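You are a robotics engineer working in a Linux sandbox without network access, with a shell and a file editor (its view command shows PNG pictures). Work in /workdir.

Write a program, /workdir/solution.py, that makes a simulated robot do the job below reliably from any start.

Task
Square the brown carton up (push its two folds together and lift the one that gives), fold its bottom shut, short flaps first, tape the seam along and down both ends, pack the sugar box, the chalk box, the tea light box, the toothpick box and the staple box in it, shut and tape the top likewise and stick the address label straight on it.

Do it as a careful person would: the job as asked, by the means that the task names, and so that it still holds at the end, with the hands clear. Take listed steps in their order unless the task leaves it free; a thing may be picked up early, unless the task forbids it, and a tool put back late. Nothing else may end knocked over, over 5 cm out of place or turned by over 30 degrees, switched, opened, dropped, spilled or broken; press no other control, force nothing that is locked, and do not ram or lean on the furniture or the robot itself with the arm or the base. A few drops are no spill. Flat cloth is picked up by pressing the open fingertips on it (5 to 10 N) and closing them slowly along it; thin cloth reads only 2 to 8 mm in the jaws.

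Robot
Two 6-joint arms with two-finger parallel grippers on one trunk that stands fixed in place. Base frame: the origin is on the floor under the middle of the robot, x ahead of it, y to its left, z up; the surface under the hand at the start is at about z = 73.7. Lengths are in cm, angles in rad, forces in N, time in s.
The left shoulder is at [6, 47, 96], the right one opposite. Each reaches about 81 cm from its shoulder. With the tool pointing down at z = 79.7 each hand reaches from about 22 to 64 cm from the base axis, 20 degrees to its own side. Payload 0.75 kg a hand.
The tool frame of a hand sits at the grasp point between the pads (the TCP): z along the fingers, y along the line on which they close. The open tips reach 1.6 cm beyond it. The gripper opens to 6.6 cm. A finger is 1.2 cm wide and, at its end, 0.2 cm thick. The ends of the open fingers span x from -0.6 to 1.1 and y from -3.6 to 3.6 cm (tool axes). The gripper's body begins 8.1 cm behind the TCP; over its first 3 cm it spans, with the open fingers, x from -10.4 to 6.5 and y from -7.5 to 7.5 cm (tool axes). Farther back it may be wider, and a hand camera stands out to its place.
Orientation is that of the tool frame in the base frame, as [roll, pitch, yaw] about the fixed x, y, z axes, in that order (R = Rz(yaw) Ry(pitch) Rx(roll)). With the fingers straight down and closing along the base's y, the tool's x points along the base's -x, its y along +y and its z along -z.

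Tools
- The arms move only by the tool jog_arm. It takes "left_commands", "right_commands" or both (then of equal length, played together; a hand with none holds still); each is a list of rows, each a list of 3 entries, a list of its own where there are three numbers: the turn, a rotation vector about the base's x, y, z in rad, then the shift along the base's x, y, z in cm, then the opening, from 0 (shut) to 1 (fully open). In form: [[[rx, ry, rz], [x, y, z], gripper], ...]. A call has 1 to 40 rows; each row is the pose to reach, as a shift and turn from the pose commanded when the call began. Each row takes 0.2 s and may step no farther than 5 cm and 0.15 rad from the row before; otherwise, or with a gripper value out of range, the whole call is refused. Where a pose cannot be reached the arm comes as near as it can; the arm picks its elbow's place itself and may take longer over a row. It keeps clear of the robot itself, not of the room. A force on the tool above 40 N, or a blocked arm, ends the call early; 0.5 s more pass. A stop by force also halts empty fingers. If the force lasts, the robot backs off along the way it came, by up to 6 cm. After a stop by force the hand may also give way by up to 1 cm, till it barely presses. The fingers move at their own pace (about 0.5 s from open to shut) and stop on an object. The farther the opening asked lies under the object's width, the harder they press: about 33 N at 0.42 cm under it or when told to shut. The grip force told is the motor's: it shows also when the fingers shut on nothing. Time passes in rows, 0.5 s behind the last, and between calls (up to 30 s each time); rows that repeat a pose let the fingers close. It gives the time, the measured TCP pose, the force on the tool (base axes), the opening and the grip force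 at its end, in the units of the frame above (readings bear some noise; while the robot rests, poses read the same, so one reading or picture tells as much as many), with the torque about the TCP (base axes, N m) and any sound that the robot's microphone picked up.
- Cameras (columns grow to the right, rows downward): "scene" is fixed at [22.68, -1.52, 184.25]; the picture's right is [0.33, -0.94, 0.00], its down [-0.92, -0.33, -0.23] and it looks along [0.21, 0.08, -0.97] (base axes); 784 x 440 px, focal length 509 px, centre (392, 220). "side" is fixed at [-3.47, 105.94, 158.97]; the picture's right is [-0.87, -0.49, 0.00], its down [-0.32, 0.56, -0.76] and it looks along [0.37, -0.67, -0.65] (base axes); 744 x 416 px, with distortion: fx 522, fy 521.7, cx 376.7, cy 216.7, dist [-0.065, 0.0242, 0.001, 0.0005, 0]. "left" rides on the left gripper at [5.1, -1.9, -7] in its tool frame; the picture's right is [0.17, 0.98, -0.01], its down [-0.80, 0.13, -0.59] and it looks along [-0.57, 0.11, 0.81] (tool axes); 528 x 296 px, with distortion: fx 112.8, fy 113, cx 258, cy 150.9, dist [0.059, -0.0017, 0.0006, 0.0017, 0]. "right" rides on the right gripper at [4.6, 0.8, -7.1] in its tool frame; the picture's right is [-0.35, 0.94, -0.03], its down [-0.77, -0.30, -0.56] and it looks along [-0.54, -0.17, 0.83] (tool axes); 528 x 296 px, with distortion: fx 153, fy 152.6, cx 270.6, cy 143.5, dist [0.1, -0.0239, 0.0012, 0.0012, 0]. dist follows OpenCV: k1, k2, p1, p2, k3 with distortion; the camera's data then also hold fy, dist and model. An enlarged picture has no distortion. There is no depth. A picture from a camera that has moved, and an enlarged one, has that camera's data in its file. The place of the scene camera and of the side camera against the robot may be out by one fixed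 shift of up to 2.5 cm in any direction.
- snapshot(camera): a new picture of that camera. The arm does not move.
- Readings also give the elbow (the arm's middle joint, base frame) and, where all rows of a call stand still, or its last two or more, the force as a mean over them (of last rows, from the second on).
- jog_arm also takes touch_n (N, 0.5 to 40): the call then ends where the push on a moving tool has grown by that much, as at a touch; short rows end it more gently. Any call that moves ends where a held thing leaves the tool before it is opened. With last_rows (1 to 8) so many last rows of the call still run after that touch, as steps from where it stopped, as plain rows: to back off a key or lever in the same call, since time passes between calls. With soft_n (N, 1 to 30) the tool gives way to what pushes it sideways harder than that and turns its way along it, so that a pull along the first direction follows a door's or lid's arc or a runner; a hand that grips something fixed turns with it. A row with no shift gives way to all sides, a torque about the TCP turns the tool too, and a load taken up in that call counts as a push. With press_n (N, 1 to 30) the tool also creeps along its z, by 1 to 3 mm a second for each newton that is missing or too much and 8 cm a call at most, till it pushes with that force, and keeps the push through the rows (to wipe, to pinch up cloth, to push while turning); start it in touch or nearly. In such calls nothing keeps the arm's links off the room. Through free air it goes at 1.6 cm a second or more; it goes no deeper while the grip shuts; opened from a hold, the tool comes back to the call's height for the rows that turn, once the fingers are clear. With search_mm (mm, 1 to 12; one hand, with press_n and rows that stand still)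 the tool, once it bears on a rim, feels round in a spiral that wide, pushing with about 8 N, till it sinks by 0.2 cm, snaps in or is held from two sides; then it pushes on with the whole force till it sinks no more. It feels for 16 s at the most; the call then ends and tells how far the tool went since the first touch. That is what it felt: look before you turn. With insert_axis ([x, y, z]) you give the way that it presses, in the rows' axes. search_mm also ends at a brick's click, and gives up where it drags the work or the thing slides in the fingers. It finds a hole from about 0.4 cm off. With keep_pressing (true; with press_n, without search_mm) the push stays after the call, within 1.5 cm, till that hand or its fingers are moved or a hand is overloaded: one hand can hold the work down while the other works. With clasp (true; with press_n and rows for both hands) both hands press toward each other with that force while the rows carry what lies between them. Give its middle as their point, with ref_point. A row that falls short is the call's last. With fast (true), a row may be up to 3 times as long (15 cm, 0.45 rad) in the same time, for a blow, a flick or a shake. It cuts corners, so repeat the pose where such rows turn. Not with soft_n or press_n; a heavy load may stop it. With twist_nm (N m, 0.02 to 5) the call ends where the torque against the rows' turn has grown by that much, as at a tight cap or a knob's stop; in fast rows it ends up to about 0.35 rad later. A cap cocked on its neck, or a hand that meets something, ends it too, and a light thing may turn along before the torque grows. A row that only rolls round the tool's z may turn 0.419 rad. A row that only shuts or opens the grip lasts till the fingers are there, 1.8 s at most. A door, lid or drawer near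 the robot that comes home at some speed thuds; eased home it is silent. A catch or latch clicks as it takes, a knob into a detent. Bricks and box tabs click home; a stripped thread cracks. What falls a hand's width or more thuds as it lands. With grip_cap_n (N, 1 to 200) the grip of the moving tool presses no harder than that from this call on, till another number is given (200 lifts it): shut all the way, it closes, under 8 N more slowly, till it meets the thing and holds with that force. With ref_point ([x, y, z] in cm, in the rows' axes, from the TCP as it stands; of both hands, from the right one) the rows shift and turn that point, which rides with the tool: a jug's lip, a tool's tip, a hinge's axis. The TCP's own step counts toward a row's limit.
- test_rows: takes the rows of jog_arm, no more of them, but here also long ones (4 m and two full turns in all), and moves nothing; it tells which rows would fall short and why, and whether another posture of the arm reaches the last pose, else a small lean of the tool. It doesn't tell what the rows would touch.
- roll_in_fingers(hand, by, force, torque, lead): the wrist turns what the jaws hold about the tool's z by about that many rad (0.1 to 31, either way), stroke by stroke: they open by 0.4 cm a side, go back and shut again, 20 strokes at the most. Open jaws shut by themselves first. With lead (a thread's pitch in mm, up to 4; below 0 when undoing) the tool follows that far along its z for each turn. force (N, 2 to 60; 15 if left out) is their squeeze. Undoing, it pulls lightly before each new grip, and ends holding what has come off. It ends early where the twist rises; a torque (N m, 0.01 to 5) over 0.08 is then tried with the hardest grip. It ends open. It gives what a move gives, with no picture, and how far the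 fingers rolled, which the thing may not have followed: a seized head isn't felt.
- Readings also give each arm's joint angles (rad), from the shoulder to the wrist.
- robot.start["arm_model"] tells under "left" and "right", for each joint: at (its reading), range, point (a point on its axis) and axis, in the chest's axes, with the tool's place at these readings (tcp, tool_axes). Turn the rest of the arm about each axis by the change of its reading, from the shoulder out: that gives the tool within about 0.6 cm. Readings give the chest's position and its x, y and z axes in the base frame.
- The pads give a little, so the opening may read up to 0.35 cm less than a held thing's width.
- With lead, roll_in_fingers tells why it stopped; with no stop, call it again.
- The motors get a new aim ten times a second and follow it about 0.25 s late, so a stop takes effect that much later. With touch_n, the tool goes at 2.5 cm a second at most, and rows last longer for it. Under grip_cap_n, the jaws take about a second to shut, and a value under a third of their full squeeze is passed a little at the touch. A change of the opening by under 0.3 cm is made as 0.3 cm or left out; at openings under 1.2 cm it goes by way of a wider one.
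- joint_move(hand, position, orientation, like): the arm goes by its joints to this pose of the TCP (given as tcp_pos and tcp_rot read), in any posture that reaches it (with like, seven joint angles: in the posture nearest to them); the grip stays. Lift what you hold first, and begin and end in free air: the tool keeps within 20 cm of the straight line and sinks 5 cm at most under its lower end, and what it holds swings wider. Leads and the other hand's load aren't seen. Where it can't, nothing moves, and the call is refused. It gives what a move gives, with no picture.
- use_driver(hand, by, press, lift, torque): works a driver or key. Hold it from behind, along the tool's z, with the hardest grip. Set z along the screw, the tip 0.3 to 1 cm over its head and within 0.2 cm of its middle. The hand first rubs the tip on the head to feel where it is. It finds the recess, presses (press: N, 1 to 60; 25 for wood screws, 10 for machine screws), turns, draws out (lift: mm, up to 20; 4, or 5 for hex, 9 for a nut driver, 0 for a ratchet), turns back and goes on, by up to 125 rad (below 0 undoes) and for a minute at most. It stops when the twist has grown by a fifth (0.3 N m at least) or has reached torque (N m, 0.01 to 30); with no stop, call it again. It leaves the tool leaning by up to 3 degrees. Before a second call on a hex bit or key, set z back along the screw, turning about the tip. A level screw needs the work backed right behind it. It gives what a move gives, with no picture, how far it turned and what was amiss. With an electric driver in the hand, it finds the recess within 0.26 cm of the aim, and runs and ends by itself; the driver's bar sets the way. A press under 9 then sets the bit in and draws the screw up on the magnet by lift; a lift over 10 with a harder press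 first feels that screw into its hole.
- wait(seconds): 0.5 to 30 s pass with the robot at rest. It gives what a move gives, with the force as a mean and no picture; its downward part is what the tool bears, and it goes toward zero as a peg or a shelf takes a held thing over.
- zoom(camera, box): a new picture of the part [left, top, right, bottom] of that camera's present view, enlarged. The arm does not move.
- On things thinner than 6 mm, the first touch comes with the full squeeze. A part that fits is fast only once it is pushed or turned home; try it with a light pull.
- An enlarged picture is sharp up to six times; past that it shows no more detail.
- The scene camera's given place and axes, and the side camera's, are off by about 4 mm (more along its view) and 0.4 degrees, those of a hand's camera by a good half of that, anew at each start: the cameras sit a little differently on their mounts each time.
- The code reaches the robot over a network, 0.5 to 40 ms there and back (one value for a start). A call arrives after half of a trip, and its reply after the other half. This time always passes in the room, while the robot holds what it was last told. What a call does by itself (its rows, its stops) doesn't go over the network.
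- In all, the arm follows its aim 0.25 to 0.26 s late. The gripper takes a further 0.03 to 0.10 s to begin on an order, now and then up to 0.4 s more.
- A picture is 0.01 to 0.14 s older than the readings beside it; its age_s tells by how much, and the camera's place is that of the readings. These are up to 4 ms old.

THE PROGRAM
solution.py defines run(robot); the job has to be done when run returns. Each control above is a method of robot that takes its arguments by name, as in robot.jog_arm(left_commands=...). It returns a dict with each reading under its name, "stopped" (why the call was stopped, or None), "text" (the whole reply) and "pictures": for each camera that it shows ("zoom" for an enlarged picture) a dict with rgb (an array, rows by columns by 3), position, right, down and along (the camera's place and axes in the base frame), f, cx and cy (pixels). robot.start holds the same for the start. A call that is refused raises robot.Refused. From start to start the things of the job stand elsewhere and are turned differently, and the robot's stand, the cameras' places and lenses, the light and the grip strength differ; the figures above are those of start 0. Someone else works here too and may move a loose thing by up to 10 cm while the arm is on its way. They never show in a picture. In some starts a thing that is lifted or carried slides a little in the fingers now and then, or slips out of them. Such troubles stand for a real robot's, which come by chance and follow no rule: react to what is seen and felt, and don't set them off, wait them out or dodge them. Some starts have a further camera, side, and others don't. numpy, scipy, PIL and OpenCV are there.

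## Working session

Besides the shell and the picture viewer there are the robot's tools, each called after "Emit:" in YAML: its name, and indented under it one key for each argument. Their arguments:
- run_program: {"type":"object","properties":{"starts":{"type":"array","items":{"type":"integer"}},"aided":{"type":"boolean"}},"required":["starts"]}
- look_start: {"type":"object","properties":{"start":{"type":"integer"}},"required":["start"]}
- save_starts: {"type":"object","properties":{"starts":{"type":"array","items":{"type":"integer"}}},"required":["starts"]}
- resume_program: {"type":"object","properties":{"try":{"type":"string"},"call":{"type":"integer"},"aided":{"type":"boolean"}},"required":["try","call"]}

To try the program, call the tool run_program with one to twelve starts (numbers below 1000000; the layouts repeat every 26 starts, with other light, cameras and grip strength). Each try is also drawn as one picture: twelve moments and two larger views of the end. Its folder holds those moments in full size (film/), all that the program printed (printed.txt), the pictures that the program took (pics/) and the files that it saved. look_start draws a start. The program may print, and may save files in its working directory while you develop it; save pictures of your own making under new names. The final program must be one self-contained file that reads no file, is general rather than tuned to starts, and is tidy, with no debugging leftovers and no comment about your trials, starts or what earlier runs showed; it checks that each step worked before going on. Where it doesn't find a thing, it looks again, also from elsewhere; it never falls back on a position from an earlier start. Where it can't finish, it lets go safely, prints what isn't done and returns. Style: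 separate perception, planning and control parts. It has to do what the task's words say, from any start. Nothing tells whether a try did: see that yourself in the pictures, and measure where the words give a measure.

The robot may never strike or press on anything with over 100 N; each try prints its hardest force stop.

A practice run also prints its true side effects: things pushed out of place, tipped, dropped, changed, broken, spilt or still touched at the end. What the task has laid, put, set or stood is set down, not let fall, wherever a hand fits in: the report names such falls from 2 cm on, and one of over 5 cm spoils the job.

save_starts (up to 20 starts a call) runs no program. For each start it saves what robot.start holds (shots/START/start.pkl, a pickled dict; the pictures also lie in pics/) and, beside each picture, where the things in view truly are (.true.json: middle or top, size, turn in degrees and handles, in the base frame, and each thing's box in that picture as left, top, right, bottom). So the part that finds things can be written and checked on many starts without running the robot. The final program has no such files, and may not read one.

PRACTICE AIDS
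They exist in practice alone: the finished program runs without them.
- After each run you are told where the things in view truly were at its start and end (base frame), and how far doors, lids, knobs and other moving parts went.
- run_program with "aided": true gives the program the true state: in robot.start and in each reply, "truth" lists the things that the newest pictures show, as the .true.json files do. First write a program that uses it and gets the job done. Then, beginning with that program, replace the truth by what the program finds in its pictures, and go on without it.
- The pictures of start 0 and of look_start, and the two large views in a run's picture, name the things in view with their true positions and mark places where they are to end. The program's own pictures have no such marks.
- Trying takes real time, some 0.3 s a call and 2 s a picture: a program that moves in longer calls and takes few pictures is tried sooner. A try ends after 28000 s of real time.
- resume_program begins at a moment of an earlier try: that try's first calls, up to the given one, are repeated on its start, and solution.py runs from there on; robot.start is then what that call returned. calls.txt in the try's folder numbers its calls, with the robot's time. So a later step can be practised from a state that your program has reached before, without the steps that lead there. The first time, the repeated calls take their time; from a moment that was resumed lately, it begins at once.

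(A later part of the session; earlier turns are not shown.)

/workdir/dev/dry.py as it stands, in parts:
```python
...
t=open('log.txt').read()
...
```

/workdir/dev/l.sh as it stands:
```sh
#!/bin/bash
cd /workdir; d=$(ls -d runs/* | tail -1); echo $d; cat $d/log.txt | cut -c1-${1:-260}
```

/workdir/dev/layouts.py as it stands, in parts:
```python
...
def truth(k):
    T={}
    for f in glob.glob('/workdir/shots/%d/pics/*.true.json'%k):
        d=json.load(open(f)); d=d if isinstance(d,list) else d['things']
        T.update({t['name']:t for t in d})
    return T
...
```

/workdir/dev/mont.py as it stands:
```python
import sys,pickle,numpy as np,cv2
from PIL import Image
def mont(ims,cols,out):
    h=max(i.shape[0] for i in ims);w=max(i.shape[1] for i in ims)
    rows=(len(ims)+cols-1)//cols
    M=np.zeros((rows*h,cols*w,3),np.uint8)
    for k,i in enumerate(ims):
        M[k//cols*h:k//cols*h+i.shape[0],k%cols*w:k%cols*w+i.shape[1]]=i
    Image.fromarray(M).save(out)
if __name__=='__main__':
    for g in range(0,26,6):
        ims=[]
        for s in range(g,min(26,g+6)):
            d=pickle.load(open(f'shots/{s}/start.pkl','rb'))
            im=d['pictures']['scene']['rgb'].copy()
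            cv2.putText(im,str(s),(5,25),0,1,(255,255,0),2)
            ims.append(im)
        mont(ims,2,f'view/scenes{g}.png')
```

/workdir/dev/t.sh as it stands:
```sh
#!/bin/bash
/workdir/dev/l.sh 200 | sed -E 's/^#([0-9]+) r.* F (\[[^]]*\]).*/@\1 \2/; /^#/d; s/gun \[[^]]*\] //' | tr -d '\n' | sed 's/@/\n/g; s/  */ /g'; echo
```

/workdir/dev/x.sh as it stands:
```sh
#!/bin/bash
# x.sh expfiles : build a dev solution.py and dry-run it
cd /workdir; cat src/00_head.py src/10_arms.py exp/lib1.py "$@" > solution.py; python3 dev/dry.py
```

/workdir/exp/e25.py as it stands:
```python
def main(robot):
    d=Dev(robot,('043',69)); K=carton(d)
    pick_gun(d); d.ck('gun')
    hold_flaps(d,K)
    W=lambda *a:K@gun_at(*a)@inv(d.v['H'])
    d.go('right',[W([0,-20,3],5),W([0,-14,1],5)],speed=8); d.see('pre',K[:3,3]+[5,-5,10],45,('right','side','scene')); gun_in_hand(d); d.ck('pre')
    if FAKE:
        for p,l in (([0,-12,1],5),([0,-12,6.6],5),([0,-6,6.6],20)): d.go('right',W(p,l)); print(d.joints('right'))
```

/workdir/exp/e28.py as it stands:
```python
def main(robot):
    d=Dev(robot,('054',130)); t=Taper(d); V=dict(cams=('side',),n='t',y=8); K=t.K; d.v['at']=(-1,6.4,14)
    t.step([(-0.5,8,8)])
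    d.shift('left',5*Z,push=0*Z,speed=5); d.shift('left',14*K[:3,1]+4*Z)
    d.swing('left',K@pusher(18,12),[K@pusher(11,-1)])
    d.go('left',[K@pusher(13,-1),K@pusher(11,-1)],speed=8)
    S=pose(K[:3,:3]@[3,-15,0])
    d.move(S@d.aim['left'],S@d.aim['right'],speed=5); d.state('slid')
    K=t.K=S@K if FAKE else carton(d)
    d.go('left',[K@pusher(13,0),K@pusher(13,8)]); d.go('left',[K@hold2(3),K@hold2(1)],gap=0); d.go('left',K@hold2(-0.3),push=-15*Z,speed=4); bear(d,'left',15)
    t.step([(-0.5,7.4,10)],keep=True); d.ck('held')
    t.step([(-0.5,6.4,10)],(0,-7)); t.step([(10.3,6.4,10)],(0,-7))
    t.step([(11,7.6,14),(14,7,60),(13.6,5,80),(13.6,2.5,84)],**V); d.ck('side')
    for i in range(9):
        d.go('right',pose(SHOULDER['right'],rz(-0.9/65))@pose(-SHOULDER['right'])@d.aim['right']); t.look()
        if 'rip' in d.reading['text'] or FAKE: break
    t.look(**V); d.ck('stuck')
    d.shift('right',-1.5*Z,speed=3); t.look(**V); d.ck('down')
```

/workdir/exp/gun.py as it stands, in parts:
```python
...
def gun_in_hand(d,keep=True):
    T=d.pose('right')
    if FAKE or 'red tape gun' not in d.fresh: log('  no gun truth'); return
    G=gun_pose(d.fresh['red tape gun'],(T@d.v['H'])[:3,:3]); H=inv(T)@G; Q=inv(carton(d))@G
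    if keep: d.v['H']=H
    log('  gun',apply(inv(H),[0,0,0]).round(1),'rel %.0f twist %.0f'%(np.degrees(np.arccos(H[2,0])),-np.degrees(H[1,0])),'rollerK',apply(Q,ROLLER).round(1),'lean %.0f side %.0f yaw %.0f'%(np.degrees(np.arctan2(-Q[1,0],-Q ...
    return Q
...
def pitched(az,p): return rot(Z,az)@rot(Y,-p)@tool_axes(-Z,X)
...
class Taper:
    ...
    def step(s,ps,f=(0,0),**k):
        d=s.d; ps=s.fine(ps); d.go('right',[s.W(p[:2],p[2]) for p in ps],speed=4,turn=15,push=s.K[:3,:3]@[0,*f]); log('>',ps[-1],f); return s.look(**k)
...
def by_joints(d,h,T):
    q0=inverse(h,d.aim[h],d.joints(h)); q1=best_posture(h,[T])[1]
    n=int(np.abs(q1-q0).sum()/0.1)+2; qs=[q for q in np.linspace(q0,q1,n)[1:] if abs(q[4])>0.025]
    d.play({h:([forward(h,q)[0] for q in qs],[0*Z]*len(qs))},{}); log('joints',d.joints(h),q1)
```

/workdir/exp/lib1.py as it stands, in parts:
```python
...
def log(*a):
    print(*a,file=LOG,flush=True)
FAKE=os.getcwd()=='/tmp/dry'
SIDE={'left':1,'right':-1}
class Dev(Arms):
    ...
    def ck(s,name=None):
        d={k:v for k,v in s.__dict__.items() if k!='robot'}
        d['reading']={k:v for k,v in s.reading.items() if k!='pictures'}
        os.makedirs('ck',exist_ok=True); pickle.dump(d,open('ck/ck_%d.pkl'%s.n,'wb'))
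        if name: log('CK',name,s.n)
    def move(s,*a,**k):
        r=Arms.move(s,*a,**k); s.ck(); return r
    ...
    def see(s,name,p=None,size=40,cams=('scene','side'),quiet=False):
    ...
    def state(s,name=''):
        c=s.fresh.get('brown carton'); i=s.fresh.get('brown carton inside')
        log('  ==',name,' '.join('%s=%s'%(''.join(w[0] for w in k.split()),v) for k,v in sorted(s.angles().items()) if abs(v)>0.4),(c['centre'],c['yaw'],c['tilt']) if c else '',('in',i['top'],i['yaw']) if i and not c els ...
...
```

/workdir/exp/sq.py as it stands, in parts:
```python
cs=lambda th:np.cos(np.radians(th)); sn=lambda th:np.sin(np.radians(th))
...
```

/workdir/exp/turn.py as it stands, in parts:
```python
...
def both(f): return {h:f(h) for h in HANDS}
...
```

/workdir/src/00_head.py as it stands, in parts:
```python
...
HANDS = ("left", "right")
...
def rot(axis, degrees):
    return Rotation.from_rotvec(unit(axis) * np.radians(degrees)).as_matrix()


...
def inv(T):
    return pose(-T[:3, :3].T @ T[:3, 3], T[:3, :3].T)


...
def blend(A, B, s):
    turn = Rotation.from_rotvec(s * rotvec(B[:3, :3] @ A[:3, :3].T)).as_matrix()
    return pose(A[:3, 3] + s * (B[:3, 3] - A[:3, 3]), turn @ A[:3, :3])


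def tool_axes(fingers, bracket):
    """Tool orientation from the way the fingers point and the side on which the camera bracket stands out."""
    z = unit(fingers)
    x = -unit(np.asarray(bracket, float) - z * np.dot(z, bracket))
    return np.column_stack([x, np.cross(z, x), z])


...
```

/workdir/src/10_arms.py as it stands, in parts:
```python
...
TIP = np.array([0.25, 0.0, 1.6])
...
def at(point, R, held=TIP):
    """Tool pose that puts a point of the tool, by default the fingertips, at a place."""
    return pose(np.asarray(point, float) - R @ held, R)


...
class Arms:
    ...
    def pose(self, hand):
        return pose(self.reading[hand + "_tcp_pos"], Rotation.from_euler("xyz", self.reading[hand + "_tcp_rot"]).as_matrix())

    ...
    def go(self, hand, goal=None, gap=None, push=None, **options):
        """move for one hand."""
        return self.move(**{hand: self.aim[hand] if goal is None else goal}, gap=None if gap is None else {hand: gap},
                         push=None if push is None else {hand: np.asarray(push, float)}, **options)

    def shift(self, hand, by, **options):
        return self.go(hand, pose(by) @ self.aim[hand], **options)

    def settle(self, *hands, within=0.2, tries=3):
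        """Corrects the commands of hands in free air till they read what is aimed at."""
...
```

Emit:
resume_program:
  try: "058_start8"
  call: 144
  aided: true

```text
start 8: the program ran to its end; ended at 284 s after 32 calls; force stops 0; side effects: branch carton back bottom is still touched; tape gun is still touched; picture: runs/064_start8/film.png
truly, at the start (base frame, cm): brown carton middle [35.6, 12.9, 73.4], turned -95.0 degrees; sugar box middle [36.2, 35.0, 75.0], turned 71.0 degrees; brown carton inside top [31.1, 13.2, 81.0], turned -95.0 degrees; chalk box middle [64.1, 14.6, 74.3], turned -6.0 degrees; tea light box middle [54.4, 24.1, 74.9], turned -22.0 degrees; toothpick box middle [67.4, 27.3, 74.9], turned 80.0 degrees; staple box middle [48.9, 48.4, 74.5], turned 83.0 degrees; address label middle [35.0, -40.8, 80.7], turned -79.0 degrees; brown carton back bottom flap middle [25.5, -1.4, 74.3], turned to 0.0 degrees (shut 90.0, open 0.0); brown carton back wall middle [34.4, -2.1, 74.3], turned to 178.0 degrees (shut 90.0, open 0.0); brown carton front bottom flap middle [26.7, 13.6, 73.4], turned to 0.0 degrees (shut 90.0, open 0.0); brown carton back top flap middle [43.3, -2.8, 74.3], turned to 0.0 degrees (shut 90.0, open 0.0); brown carton left bottom flap middle [27.3, 16.5, 74.0], turned to 0.0 degrees (shut 90.0, open 0.0); brown carton left wall middle [35.8, 15.9, 74.0], turned to 2.0 degrees (shut 90.0, open 0.0); brown carton front top flap middle [44.4, 12.2, 73.4], turned to 0.0 degrees (shut 90.0, open 0.0); brown carton left top flap middle [44.3, 15.2, 74.0], turned to 0.0 degrees (shut 90.0, open 0.0)
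truly, at the end (base frame, cm): brown carton middle [41.0, -13.4, 85.8], turned -42.0 degrees; sugar box middle [36.2, 35.0, 75.0], turned 71.0 degrees; brown carton inside top [46.2, -7.7, 90.3], turned -42.0 degrees; chalk box middle [64.1, 14.6, 74.3], turned -6.0 degrees; tea light box middle [54.4, 24.1, 74.9], turned -22.0 degrees; toothpick box middle [67.4, 27.3, 74.9], turned 80.0 degrees; staple box middle [48.9, 48.4, 74.5], turned 83.0 degrees; address label middle [35.0, -40.8, 80.7], turned -79.0 degrees; brown carton back bottom flap middle [49.1, -5.1, 90.9], turned to 90.3 degrees (shut 90.0, open 0.0); brown carton back wall middle [51.7, -2.3, 85.8], turned to 91.5 degrees (shut 90.0, open 0.0); brown carton left bottom flap middle [41.2, -3.2, 90.5], turned to 90.0 degrees (shut 90.0, open 0.0); red tape gun middle [32.3, 5.8, 96.8], turned -55.0 degrees; brown carton left wall middle [38.5, -0.6, 85.8], turned to 88.5 degrees (shut 90.0, open 0.0); brown carton front bottom flap middle [43.6, -10.5, 90.9], turned to 90.2 degrees (shut 90.0, open 0.0); brown carton right bottom flap middle [51.5, -12.4, 90.5], turned to 90.0 degrees (shut 90.0, open 0.0); brown carton back top flap middle [51.6, -2.3, 77.0], turned to 0.4 degrees (shut 90.0, open 0.0)
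truly, parts that move: brown carton back bottom flap turns from 90 (shut) to 0 (open) degrees: 0 at the start, 0 to 90.3 on the way, 90.3 at the end; brown carton back wall turns from 90 (shut) to 0 (open) degrees: 178 at the start, 91.4 to 178 on the way, 91.5 at the end; brown carton front bottom flap turns from 90 (shut) to 0 (open) degrees: 0 at the start, 0 to 90.3 on the way, 90.2 at the end; brown carton back top flap turns from 90 (shut) to 0 (open) degrees: 0 at the start, 0 to 0.4 on the way, 0.4 at the end; brown carton left bottom flap turns from 90 (shut) to 0 (open) degrees: 0 at the start, 0 to 90.1 on the way, 90 at the end; brown carton left wall turns from 90 (shut) to 0 (open) degrees: 2 at the start, 2 to 88.6 on the way, 88.5 at the end; brown carton front top flap turns from 90 (shut) to 0 (open) degrees: 0 at the start, 0 to 0 on the way, 0 at the end; brown carton left top flap turns from 90 (shut) to 0 (open) degrees: 0 at the start, 0 to 0 on the way, 0 at the end
```

```bash
cd /workdir && dev/t.sh | sed -E 's/[a-z]{2}=[-0-9.]+ //g'; python3 dev/v.py c=3 s=0.8 g=0.7 'v*_t_*'
```

```text
runs/064_start8
145 [ 5 2 -6] ['heard: snap']
146 [-4 -1 -6]
147 [-4 -2 -8]joints [ 0.47 -0.08 1.47 0.12 1.24 -0.23] [ 0.47 -0.07 1.46 0.12 1.24 -0.23]
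148 [-5 -2 -8]
149 [ 5 3 -2] rel 57 twist -1 rollerK [-14.8 -6.3 10.8] lean -1 side -0 yaw 3 offK [-0.42 -0.05 -1.46]
151 [-3 -4 -6]> (0.0, 7.6, 10.0) (0, 0) rel 59 twist -1 rollerK [-0.4 -0.1 7.8] lean 9 side 2 yaw -0 offK [-0.33 -0.18 -1.25]CK rel 152
153 [3 4 3] ['heard: rip']> (0.0, 6.4, 10.0) (0, -7) rel 59 twist -1 rollerK [ 0.1 -0.2 6.4] lean 9 side 0 yaw 2
155 [-1 -5 0] ['heard: rip, rip']> (10.3, 6.4, 10.0) (0, -7) rel 59 twist -1 rollerK [-0.3 9.6 6.4] lean 10 side 1 yaw -2
157 [ 0 -6 -4]> (13.4, 5.0, 66.0) (0, 0) rel 61 twist 0 rollerK [-0.4 11.8 4.5] lean 65 side 2 yaw 1 offK [-0.03 -1.66 -1.98]CK side 158
159 [-1 0 -2]> (13.0, 2.5, 66.0) (0, 0) rel 61 twist -0 rollerK [-0.1 12.9 2.4] lean 64 side 0 yaw 0
161 [ 0 -3 -2] rel 60 twist 0 rollerK [ 0.3 11.8 2.4] lean 65 side -1 yaw 1
163 [-1 -2 -2] rel 61 twist -1 rollerK [ 0.4 11.8 2. ] lean 64 side -1 yaw 1
165 [-2 3 -2] rel 61 twist -3 rollerK [ 0.4 11.9 1.2] lean 61 side -1 yaw 2
167 [-1 -3 -3] rel 62 twist -6 rollerK [ 0.2 11.8 0.2] lean 58 side -2 yaw 5
169 [-3 3 -3] rel 66 twist -10 rollerK [-0.4 12. -0.9] lean 53 side -2 yaw 10
171 [-3 0 -2] rel 66 twist -11 rollerK [-0.2 12. -1.4] lean 51 side -3 yaw 12
173 [-3 5 -2] rel 69 twist -14 rollerK [-0.5 12.2 -2.2] lean 48 side -3 yaw 15
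/workdir/runs/064_start8 2
```

View /workdir/view/a.png

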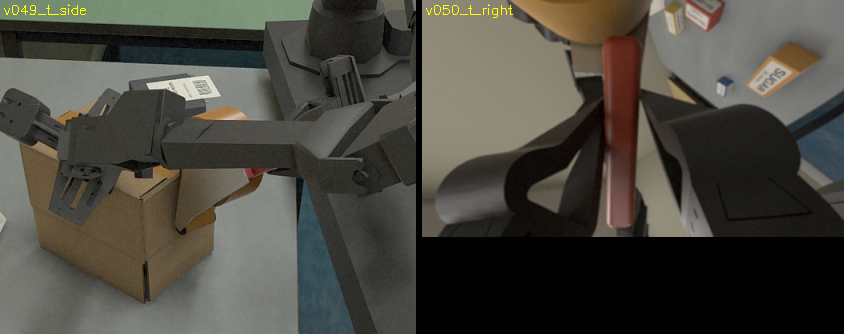

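```bash
cd /workdir
cat >> exp/gun.py <<'E'
def put_gun(d,along=4.3):
    g=d.v['g']; az=g['yaw']+180; ax=rot(Z,g['yaw'])@X; p=np.array(g['handles'][0])+ax*along+0.2*Z
    q=np.array([40,-32,110.])
    d.go('right',pose(q+4*Z,pitched(25,95))); by_joints(d,'right',pose(q,pitched(25,25)))
    d.go('right',[pose(q,pitched(100,20)),pose(q,pitched(az,20)),pose(p+22*Z+3*ax,pitched(az,-25))]); d.v['H']=inv(pose([along,0,0.2],tool_axes([cs(35),0,-sn(35)],-X)))
    d.see('t',p+12*Z,45,('side',),True); gun_in_hand(d)
    d.go('right',[pose(p+12*Z+3*ax,pitched(az,-25)),pose(p+6*Z,pitched(az,-25)),pose(p,pitched(az,-20))],speed=6)
    d.go('right',gap=5.3,hold=3); d.burden['right']=(0.,TIP); d.contact['right']=TIP; d.shift('right',20*Z)
    d.see('t',p+5*Z,45,('side',),True); log('GUN',[d.truth['red tape gun'][k] for k in ('centre','yaw','tilt')],g['centre'],g['yaw'])
E
cat >> exp/turn.py <<'E'
def prong(h,C,x,z,out=0,back=20):
    s=SIDE[h]; return C@at([x,s*(11.1+out),z],rot(Y,-back)@rot(X,-s*30)@tool_axes(-Z,X))
def clasp_push(C,f): return both(lambda h:-SIDE[h]*f*C[:3,1])
def lay_down(d,K,table,F=3.5):
    C0=pose([*K[:2,3],table],K[:3,:3]); C1=pose([42,0,table])
    for h in HANDS: by_joints(d,h,prong(h,C0,-5,24,3))
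    d.move(**both(lambda h:prong(h,C0,-5,11,2.5)),gap=both(lambda h:0),speed=10); d.settle(*HANDS)
    d.move(**both(lambda h:prong(h,C0,-5,11,-0.4)),push=clasp_push(C0,F),speed=3); d.state()
    d.move(**both(lambda h:[prong(h,C0,x,z,-0.4) for x,z in ((-4,14),(-2,17),(-2,19))]),speed=4); d.state(); d.see('t',K[:3,3],50,('side',),True)
    d.move(**both(lambda h:[prong(h,blend(C0,C1,s),-2*(1-s),19,-0.4) for s in (.25,.5,.75,1)]),push=clasp_push(C1,F),speed=6)
    d.move(**both(lambda h:prong(h,C1,0,12.9,-0.4)),speed=4); d.state()
    d.move(**both(lambda h:prong(h,C1,0,12.9,3)),push=clasp_push(C1,0),speed=4); d.see('t',K[:3,3],50,('side',))
E
cat > exp/e30.py <<'E'
def main(robot):
    d=Dev(robot,('059',160)); t=Taper(d); V=dict(cams=('side',),n='t',y=8)
    if FAKE: t.K=pose([46.2,-7.7,85.8],rot(Z,48))
    K=t.K; d.v['at']=(12.5,2,98)
    t.step([(13.6,2,98),(13.6,0,80)])
    for l in (60,48,38): t.step([(13.6,0,l)])
    d.v['skew']=0
    t.step([(17,2,38),(16,10,20),(10,11,0)],**V)
    d.shift('left',4*Z,push=0*Z,speed=5); d.shift('left',[-5,20,8]); d.ck('cut')
    put_gun(d); d.ck('put')
    lay_down(d,K,73.2); d.ck('lying')
E
dev/x.sh exp/sq.py exp/turn.py exp/fold.py exp/gun.py exp/e30.py | tail -12
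```

```text
DRY call 161 right -0.3 rail platform 0 / 9
DRY call 165 arms 3.1 cam roll 4 / 6
DRY call 167 arms 2.2 rail roll 5 / 6
DRY call 169 arms 2.2 rail plate 36 / 40
DRY call 170 arms 2.5 rail plate 0 / 1
DRY call 172 arms 2.3 rail roll 2 / 5
DRY call 175 right margin -0.08 [ 0.4  -0.44  2.26 -0.05  0.02  0.04]
DRY ok
```

```bash
cd /workdir && sed -i 's/\[(13.6,2,98),(13.6,0,80)\]/[(14,3,95),(14,1,80)]/; s/t.step(\[(13.6,0,l)\])/t.step([(14,1,l)])/' exp/e30.py && dev/x.sh exp/sq.py exp/turn.py exp/fold.py exp/gun.py exp/e30.py | tail -1
```

```text
DRY ok
```

Emit:
resume_program:
  try: "059_start8"
  call: 160
  aided: true

```text
start 8: the program ran to its end; ended at 343 s after 32 calls; force stops 0; side effects: none; picture: runs/065_start8/film.png
truly, at the start (base frame, cm): brown carton middle [35.6, 12.9, 73.4], turned -95.0 degrees; sugar box middle [36.2, 35.0, 75.0], turned 71.0 degrees; brown carton inside top [31.1, 13.2, 81.0], turned -95.0 degrees; chalk box middle [64.1, 14.6, 74.3], turned -6.0 degrees; tea light box middle [54.4, 24.1, 74.9], turned -22.0 degrees; toothpick box middle [67.4, 27.3, 74.9], turned 80.0 degrees; staple box middle [48.9, 48.4, 74.5], turned 83.0 degrees; address label middle [35.0, -40.8, 80.7], turned -79.0 degrees; brown carton back bottom flap middle [25.5, -1.4, 74.3], turned to 0.0 degrees (shut 90.0, open 0.0); brown carton back wall middle [34.4, -2.1, 74.3], turned to 178.0 degrees (shut 90.0, open 0.0); brown carton front bottom flap middle [26.7, 13.6, 73.4], turned to 0.0 degrees (shut 90.0, open 0.0); brown carton back top flap middle [43.3, -2.8, 74.3], turned to 0.0 degrees (shut 90.0, open 0.0); brown carton left bottom flap middle [27.3, 16.5, 74.0], turned to 0.0 degrees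 (shut 90.0, open 0.0); brown carton left wall middle [35.8, 15.9, 74.0], turned to 2.0 degrees (shut 90.0, open 0.0); brown carton front top flap middle [44.4, 12.2, 73.4], turned to 0.0 degrees (shut 90.0, open 0.0); brown carton left top flap middle [44.3, 15.2, 74.0], turned to 0.0 degrees (shut 90.0, open 0.0)
truly, at the end (base frame, cm): brown carton middle [43.7, 0.0, 88.7], turned -90.0 degrees; sugar box middle [36.2, 35.0, 75.0], turned 71.0 degrees; brown carton inside top [48.1, 0.0, 81.1], turned -90.0 degrees; chalk box middle [64.1, 14.6, 74.3], turned -6.0 degrees; tea light box middle [54.4, 24.1, 74.9], turned -22.0 degrees; toothpick box middle [67.4, 27.3, 74.9], turned 80.0 degrees; staple box middle [48.9, 48.4, 74.5], turned 83.0 degrees; address label middle [35.0, -40.8, 80.7], turned -79.0 degrees; brown carton right wall middle [43.6, -10.9, 81.0], turned to 88.5 degrees (shut 90.0, open 0.0); brown carton left wall middle [43.7, 10.5, 81.0], turned to 88.5 degrees (shut 90.0, open 0.0); brown carton left top flap middle [35.2, 10.5, 81.0], turned to -0.0 degrees (shut 90.0, open 0.0); brown carton right top flap middle [35.1, -10.7, 81.1], turned to 1.2 degrees (shut 90.0, open 0.0); brown carton left bottom flap middle [48.4, 6.7, 81.1], turned to 89.9 degrees (shut 90.0, open 0.0); red tape gun middle [45.8, -25.1, 76.1], turned -19.0 degrees; brown carton front bottom flap middle [48.7, 0.0, 84.9], turned to 90.2 degrees (shut 90.0, open 0.0); brown carton front top flap middle [34.8, 0.0, 88.7], turned to 0.6 degrees (shut 90.0, open 0.0)
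truly, parts that move: brown carton back bottom flap turns from 90 (shut) to 0 (open) degrees: 0 at the start, 0 to 90.3 on the way, 90.3 at the end; brown carton back wall turns from 90 (shut) to 0 (open) degrees: 178 at the start, 91.5 to 178 on the way, 91.5 at the end; brown carton front bottom flap turns from 90 (shut) to 0 (open) degrees: 0 at the start, 0 to 90.2 on the way, 90.2 at the end; brown carton back top flap turns from 90 (shut) to 0 (open) degrees: 0 at the start, 0 to 1.2 on the way, 1.2 at the end; brown carton left bottom flap turns from 90 (shut) to 0 (open) degrees: 0 at the start, 0 to 90 on the way, 89.9 at the end; brown carton left wall turns from 90 (shut) to 0 (open) degrees: 2 at the start, 2 to 88.5 on the way, 88.5 at the end; brown carton front top flap turns from 90 (shut) to 0 (open) degrees: 0 at the start, 0 to 0.6 on the way, 0.6 at the end; brown carton left top flap turns from 90 (shut) to 0 (open) degrees: 0 at the start, 0 to 0 on the way, -0 at the end
```

```bash
cd /workdir && dev/t.sh | sed -E 's/[a-z]{2}=[-0-9.]+ //g; s/joints \[[^]]*\] \[[^]]*\]//g'; python3 dev/v.py c=5 s=0.55 g=0.7 'v*_t_*'
```

```text
runs/065_start8
161 [ 0 7 -9]> (14.0, 1.0, 80.0) (0, 0) rel 102 twist -0 rollerK [-0.5 13.5 0.5] lean 79 side 13 yaw 1
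163 [ 2 8 -7]> (14.0, 1.0, 60.0) (0, 0) rel 102 twist -0 rollerK [-0.6 13.7 0.2] lean 59 side 12 yaw 0
165 [ 2 7 -7]> (14.0, 1.0, 48.0) (0, 0) rel 102 twist -0 rollerK [-0.4 13.8 0.2] lean 47 side 11 yaw -1
167 [ 1 7 -7]> (14.0, 1.0, 38.0) (0, 0) rel 101 twist -1 rollerK [-0.4 14.1 0.5] lean 37 side 11 yaw -2
169 [ 4 7 -5]> (10.0, 11.0, 0.0) (0, 0) rel 100 twist -1 rollerK [ 0.3 10.1 10.7] lean -2 side 1 yaw 0CK cut 172
173 [ 4 4 -4] ['heard: snap']
174 [-3 -1 -7]
175 [ 0 0 -1] rel 26 twist 0 rollerK [-12.3 -25.1 -1. ] lean 47 side 44 yaw -34
177 [-6 -3 7]
178 [ 1 1 -1]
179 [ 1 0 -3]GUN [[45.9, -24.9, 76.1], -19.0, 0] [44.7, -23.9, 76.1] -18.0CK put 180
183 [-7 -2 -2]
184 [-8 -2 -1]
185 [1 1 2]
186 [12 1 0] == ([41.1, -13.0, 85.8], -43.0, 90) 
187 [11 0 -1] == ([44.8, -8.9, 95.3], -42.0, 151) 
189 [ 4 1 -2]
190 [ 1 -3 3] == ([43.7, 0.0, 88.7], -90.0, 180) 
191 [ 4 3 -2] == t ([43.7, 0.0, 88.7], -90.0, 180) CK lying 192
/workdir/runs/065_start8 5
```

View /workdir/view/a.png

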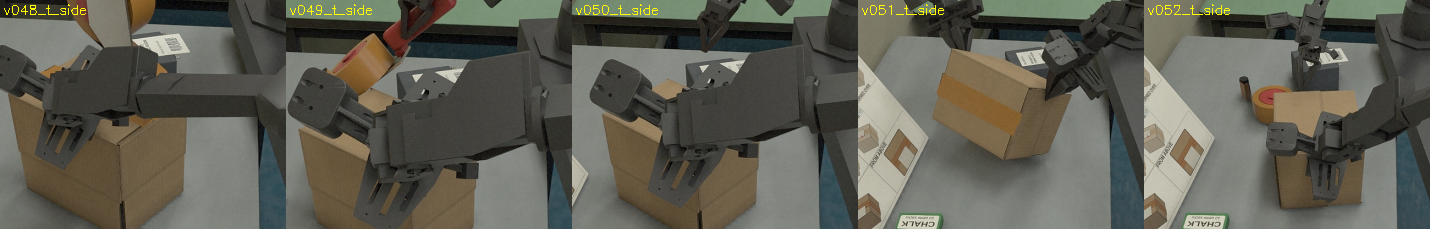

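```bash
cd /workdir && python3 -c "
from PIL import Image
import glob
f=lambda r,n:Image.open(glob.glob('runs/%s_start8/**/%s_t_side.png'%(r,n),recursive=True)[0])
ims=[f('065','v051').crop((120,70,400,310)),f('065','v048').crop((150,150,400,364)),f('059','v043').crop((200,180,375,330))]
o=Image.new('RGB',(1260,360))
for i,m in enumerate(ims): o.paste(m.resize((420,360),Image.BICUBIC),(420*i,0))
o=o.point(lambda v:255*(v/255)**0.7); o.save('view/a.png')
"
```

```text
(no output)
```

View /workdir/view/a.png

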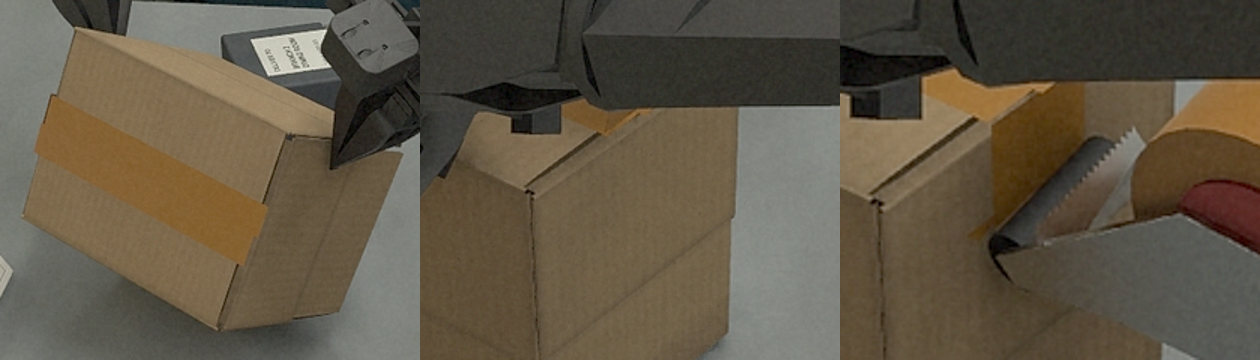

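```bash
cd /workdir && ls && wc -l src/* exp/lib1.py exp/sq.py exp/turn.py exp/fold.py exp/gun.py exp/e24.py exp/e25.py exp/e28.py exp/e30.py && cat src/00_head.py src/10_arms.py
```

```text
__pycache__
dev
exp
pics
runs
shots
solution.py
src
start0
view
  116 src/00_head.py
  157 src/10_arms.py
   67 exp/lib1.py
   38 exp/sq.py
   40 exp/turn.py
   54 exp/fold.py
   76 exp/gun.py
    5 exp/e24.py
    8 exp/e25.py
   18 exp/e28.py
   11 exp/e30.py
  590 total
import numpy as np
import cv2
from scipy import ndimage, optimize
from scipy.spatial.transform import Rotation

X, Y, Z = np.eye(3)
HANDS = ("left", "right")


def unit(v):
    v = np.asarray(v, float)
    return v / np.linalg.norm(v, axis=-1, keepdims=True)


def rot(axis, degrees):
    return Rotation.from_rotvec(unit(axis) * np.radians(degrees)).as_matrix()


def rotvec(R):
    return Rotation.from_matrix(R[:3, :3]).as_rotvec()


def pose(p=(0, 0, 0), R=np.eye(3)):
    T = np.eye(4)
    T[:3, :3], T[:3, 3] = R, p
    return T


def inv(T):
    return pose(-T[:3, :3].T @ T[:3, 3], T[:3, :3].T)


def apply(T, points):
    return np.asarray(points, float) @ T[:3, :3].T + T[:3, 3]


def blend(A, B, s):
    turn = Rotation.from_rotvec(s * rotvec(B[:3, :3] @ A[:3, :3].T)).as_matrix()
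    return pose(A[:3, 3] + s * (B[:3, 3] - A[:3, 3]), turn @ A[:3, :3])


def tool_axes(fingers, bracket):
    """Tool orientation from the way the fingers point and the side on which the camera bracket stands out."""
    z = unit(fingers)
    x = -unit(np.asarray(bracket, float) - z * np.dot(z, bracket))
    return np.column_stack([x, np.cross(z, x), z])


SHOULDER = {"left": np.array([6.0, 47.0, 96.0]), "right": np.array([6.0, -47.0, 96.0])}
MIRROR = {"left": np.array([-1, 1, 1, -1, 1, -1]), "right": np.ones(6)}
UPPER_ARM, FOREARM, HAND_LENGTH = np.array([5.955, 0.0, 30.0]), 30.0, 19.97
JOINT_LOW = np.array([-3.054, -1.815, 0.035, -3.054, -1.832, -3.054])
JOINT_HIGH = np.array([3.054, 1.221, 3.106, 3.054, 2.199, 3.054])
FLANGE = np.array([[0.0, 0, 1], [0, 1, 0], [-1, 0, 0]])


def rx(a):
    return np.array([[1, 0, 0], [0, np.cos(a), -np.sin(a)], [0, np.sin(a), np.cos(a)]])


def ry(a):
    return np.array([[np.cos(a), 0, np.sin(a)], [0, 1, 0], [-np.sin(a), 0, np.cos(a)]])


def rz(a):
    return np.array([[np.cos(a), -np.sin(a), 0], [np.sin(a), np.cos(a), 0], [0, 0, 1]])


def forward(hand, q):
    """Tool pose, elbow and wrist for six joint angles (signs as on the right arm)."""
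    elbow = SHOULDER[hand] + rz(q[0]) @ ry(q[1]) @ UPPER_ARM
    R = rz(q[0]) @ ry(q[1] + q[2] - np.pi / 2)
    wrist = elbow + R[:, 0] * FOREARM
    R = R @ rx(q[3]) @ ry(q[4]) @ rx(q[5])
    return pose(wrist + R[:, 0] * HAND_LENGTH, R @ FLANGE), elbow, wrist


def inverse(hand, T, near=None):
    """Elbow-up joint angles for a tool pose, nearest to a posture; None where it is too far."""
    d = T[:3, 3] - T[:3, 2] * HAND_LENGTH - SHOULDER[hand]
    span, upper = np.linalg.norm(d), np.linalg.norm(UPPER_ARM)
    if not 5 < span < upper + FOREARM:
        return None
    rise = np.arctan2(d[2], np.hypot(d[0], d[1]))
    at_shoulder = np.arccos((upper ** 2 + span ** 2 - FOREARM ** 2) / (2 * upper * span))
    at_wrist = np.arccos((FOREARM ** 2 + span ** 2 - upper ** 2) / (2 * FOREARM * span))
    q0, q1 = np.arctan2(d[1], d[0]), np.arctan2(UPPER_ARM[2], UPPER_ARM[0]) - rise - at_shoulder
    pitch = at_wrist - rise
    W = (rz(q0) @ ry(pitch)).T @ T[:3, :3] @ FLANGE.T
    q3, q4, q5 = np.arctan2(W[1, 0], -W[2, 0]), np.arccos(np.clip(W[0, 0], -1, 1)), np.arctan2(W[0, 1], W[0, 2])
    q = np.array([q0, q1, pitch - q1 + np.pi / 2, q3, q4, q5])
    if near is None:
        return q
    both = np.array([q, q * [1, 1, 1, 1, -1, 1] + [0, 0, 0, np.pi, 0, np.pi]])
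    both = near + (both - near + np.pi) % (2 * np.pi) - np.pi
    return both[np.argmin(np.abs(both - near).sum(axis=1))]


def posture_margin(hand, poses, q):
    """The least room, in rad, that the joints keep from their limits and from a straight wrist along a path."""
    least = np.inf
    for T in poses:
        q = inverse(hand, T, q)
        if q is None:
            return -1.0
        least = min(least, np.min(q - JOINT_LOW), np.min(JOINT_HIGH - q), abs(q[4]) - 0.1, q[2] - 0.35)
    return least


def best_posture(hand, poses):
    """Of the two wrist postures at a path's start, the margin and joints of the one that follows it better."""
    q = inverse(hand, poses[0])
    if q is None:
        return -1.0, None
    flipped = (q * [1, 1, 1, 1, -1, 1] + [0, 0, 0, np.pi, 0, np.pi] + np.pi) % (2 * np.pi) - np.pi
    return max(((posture_margin(hand, poses, start), start) for start in (q, flipped)), key=lambda found: found[0])


class Halt(Exception):
    """A step has failed."""


TIP = np.array([0.25, 0.0, 1.6])
FULL_OPENING = 6.6
JOINT_STIFFNESS = np.array([72.0, 360.0, 400.0, 100.0, 150.0, 60.0])  # N m / rad
JOINT_SAG = np.array([0.0, 2.75, 1.9, 10.0, 2.5, 15.0]) * 1e-3  # rad / N m of the arm's own weight
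JOINT_DRAG = np.array([2.5, 1.5, 2.0, 2.5, 3.0, 2.0]) * 1e-3  # rad
JOINT_DRAG_UNDER_LOAD = np.array([0.0, 1.6, 1.6, 0.0, 0.0, 0.0]) * 1e-3  # rad / N m


def at(point, R, held=TIP):
    """Tool pose that puts a point of the tool, by default the fingertips, at a place."""
    return pose(np.asarray(point, float) - R @ held, R)


def joint_offsets(hand, q, push, contact, burden):
    """How far each joint's command has to lead to bear the arm, a burden and a push, and its friction band."""
    T, elbow, wrist = forward(hand, q)
    shoulder, forearm = SHOULDER[hand], rz(q[0]) @ ry(q[1] + q[2] - np.pi / 2)
    axes = np.array([Z, forearm[:, 1], forearm[:, 1], forearm[:, 0], (forearm @ rx(q[3]))[:, 1], T[:3, 2]])
    pivots = np.array([shoulder, shoulder, elbow, wrist, wrist, wrist])

    def torques(point, force, last=5):
        return np.sum(np.cross(point - pivots, force) * axes, axis=1) / 100 * (np.arange(6) <= last)

    own = (torques((shoulder + elbow) / 2, 7.8 * Z, 1) + torques((elbow + wrist) / 2, 6.9 * Z, 2)
           + torques(apply(T, [-1, 0, -12]), 9.8 * Z))
    extra = torques(apply(T, contact), push) + torques(apply(T, burden[1]), burden[0] * Z)
    return JOINT_SAG * own + extra / JOINT_STIFFNESS, JOINT_DRAG + JOINT_DRAG_UNDER_LOAD * np.abs(own + extra)


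class Arms:
    """Moves the hands to absolute poses, allowing for the sag, friction and softness of the joints."""

    def __init__(self, robot):
        self.robot, self.reading = robot, robot.start
        self.aim, self.sent, self.drag, self.push = {}, {}, {}, {}
        self.trim = {hand: np.zeros(6) for hand in HANDS}
        self.burden = {hand: (0.0, TIP) for hand in HANDS}
        self.contact = {hand: TIP for hand in HANDS}
        self.gap = {hand: FULL_OPENING for hand in HANDS}
        for hand in HANDS:
            self.restart(hand, self.pose(hand))

    def restart(self, hand, T):
        self.aim[hand], self.sent[hand] = T.copy(), T.copy()
        self.drag[hand], self.push[hand] = np.zeros(6), np.zeros(3)

    def call(self, control, **arguments):
        self.reading = getattr(self.robot, control)(**arguments)

    def pose(self, hand):
        return pose(self.reading[hand + "_tcp_pos"], Rotation.from_euler("xyz", self.reading[hand + "_tcp_rot"]).as_matrix())

    def tip(self, hand):
        return apply(self.pose(hand), TIP)

    def joints(self, hand):
        return np.delete(self.reading[hand + "_joint angles"], 2) * MIRROR[hand]

    def opening(self, hand):
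        return self.reading[hand + "_opening"]

    def swing(self, hand, T, then=()):
        """Goes by the joints, through free air, into the posture that best suits the poses to come."""
        q = best_posture(hand, [T, *then])[1]
        if q is None:
            raise Halt(f"the {hand} hand cannot reach {T[:3, 3].round()}")
        self.call("joint_move", hand=hand, position=T[:3, 3].tolist(),
                  orientation=Rotation.from_matrix(T[:3, :3]).as_euler("xyz").tolist(),
                  like=np.insert(q * MIRROR[hand], 2, 0).tolist())
        self.restart(hand, T)
        self.trim[hand] = np.zeros(6)

    def commands(self, hand, path, pushes):
        """The poses to command so that the hand follows a path and pushes with the given forces."""
        poses, before = [], inverse(hand, self.aim[hand], self.joints(hand))
        for T, push in zip(path, pushes):
            q = inverse(hand, T, before)
            if q is None:
                raise Halt(f"the {hand} hand cannot reach {T[:3, 3].round()}")
            lead, band = joint_offsets(hand, q, push, self.contact[hand], self.burden[hand])
            self.drag[hand] = np.clip(self.drag[hand] + 2 * (q - before), -band, band)
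            poses.append(forward(hand, q + lead + self.drag[hand] + self.trim[hand])[0])
            before = q
        return poses

    def move(self, left=None, right=None, gap=None, push=None, speed=15.0, turn=32.0, hold=0, **options):
        """Moves the hands together through a pose or a list of poses each. True if the robot stopped the call.

        gap gives new finger openings in cm, push the forces that the fingertips build up on the way, both by hand.
        """
        gap, push = gap or {}, push or {}
        goals = {hand: [T] if isinstance(T, np.ndarray) else list(T) for hand, T in zip(HANDS, (left, right)) if T is not None}
        legs = max(map(len, goals.values()), default=1)
        for hand in (*gap, *push):
            goals.setdefault(hand, [self.aim[hand]] * legs)
        self.gap.update(gap)
        ramp = max([np.linalg.norm(push[hand] - self.push[hand]) / 3 for hand in push], default=0) / legs
        paths = {hand: [self.aim[hand]] for hand in goals}
        for leg in range(legs):
            ends = {hand: (paths[hand][-1], goals[hand][leg]) for hand in goals}
            rows = int(np.ceil(max(1, ramp, *(travel_time(A, B, speed, turn) / 0.2 - 1e-6 for A, B in ends.values()))))
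            for hand, (A, B) in ends.items():
                paths[hand] += [blend(A, B, (row + 1) / rows) for row in range(rows)]
        plans = {}
        for hand, path in paths.items():
            pushes = list(np.linspace(self.push[hand], push.get(hand, self.push[hand]), len(path)))
            plans[hand] = (path[1:] + path[-1:] * hold, pushes[1:] + pushes[-1:] * hold)
        return self.play(plans, options)

    def play(self, plans, options):
        for first in range(0, max(len(path) for path, _ in plans.values()), 40):
            rows = {}
            for hand, (path, pushes) in plans.items():
                path, pushes, origin = path[first:first + 40], pushes[first:first + 40], self.sent[hand]
                poses = self.commands(hand, path, pushes)
                rows[hand + "_commands"] = [[rotvec(T[:3, :3] @ origin[:3, :3].T).tolist(), (T[:3, 3] - origin[:3, 3]).tolist(),
                                             float(np.clip(self.gap[hand] / FULL_OPENING, 0, 1))] for T in poses]
                self.aim[hand], self.sent[hand], self.push[hand] = path[-1], poses[-1], pushes[-1]
            self.call("jog_arm", **rows, **options)
            short = "out of reach" in self.reading["text"]
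            if self.reading["stopped"] or short:
                for hand in plans:
                    self.restart(hand, self.pose(hand))
                if short:
                    raise Halt("an arm fell short of its pose")
                return True
        return False

    def go(self, hand, goal=None, gap=None, push=None, **options):
        """move for one hand."""
        return self.move(**{hand: self.aim[hand] if goal is None else goal}, gap=None if gap is None else {hand: gap},
                         push=None if push is None else {hand: np.asarray(push, float)}, **options)

    def shift(self, hand, by, **options):
        return self.go(hand, pose(by) @ self.aim[hand], **options)

    def settle(self, *hands, within=0.2, tries=3):
        """Corrects the commands of hands in free air till they read what is aimed at."""
        for _ in range(tries):
            off = [hand for hand in hands if np.linalg.norm(self.tip(hand) - apply(self.aim[hand], TIP)) > within]
            if not off:
                return
            for hand in off:
                q = self.joints(hand)
                error = inverse(hand, self.aim[hand], q) - inverse(hand, self.pose(hand), q)
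                self.trim[hand] = self.trim[hand] + 0.8 * error
            self.move(**{hand: self.aim[hand] for hand in off})


def travel_time(A, B, speed, turn):
    return max(np.linalg.norm(B[:3, 3] - A[:3, 3]) / speed, np.degrees(np.linalg.norm(rotvec(B[:3, :3] @ A[:3, :3].T))) / turn)
```

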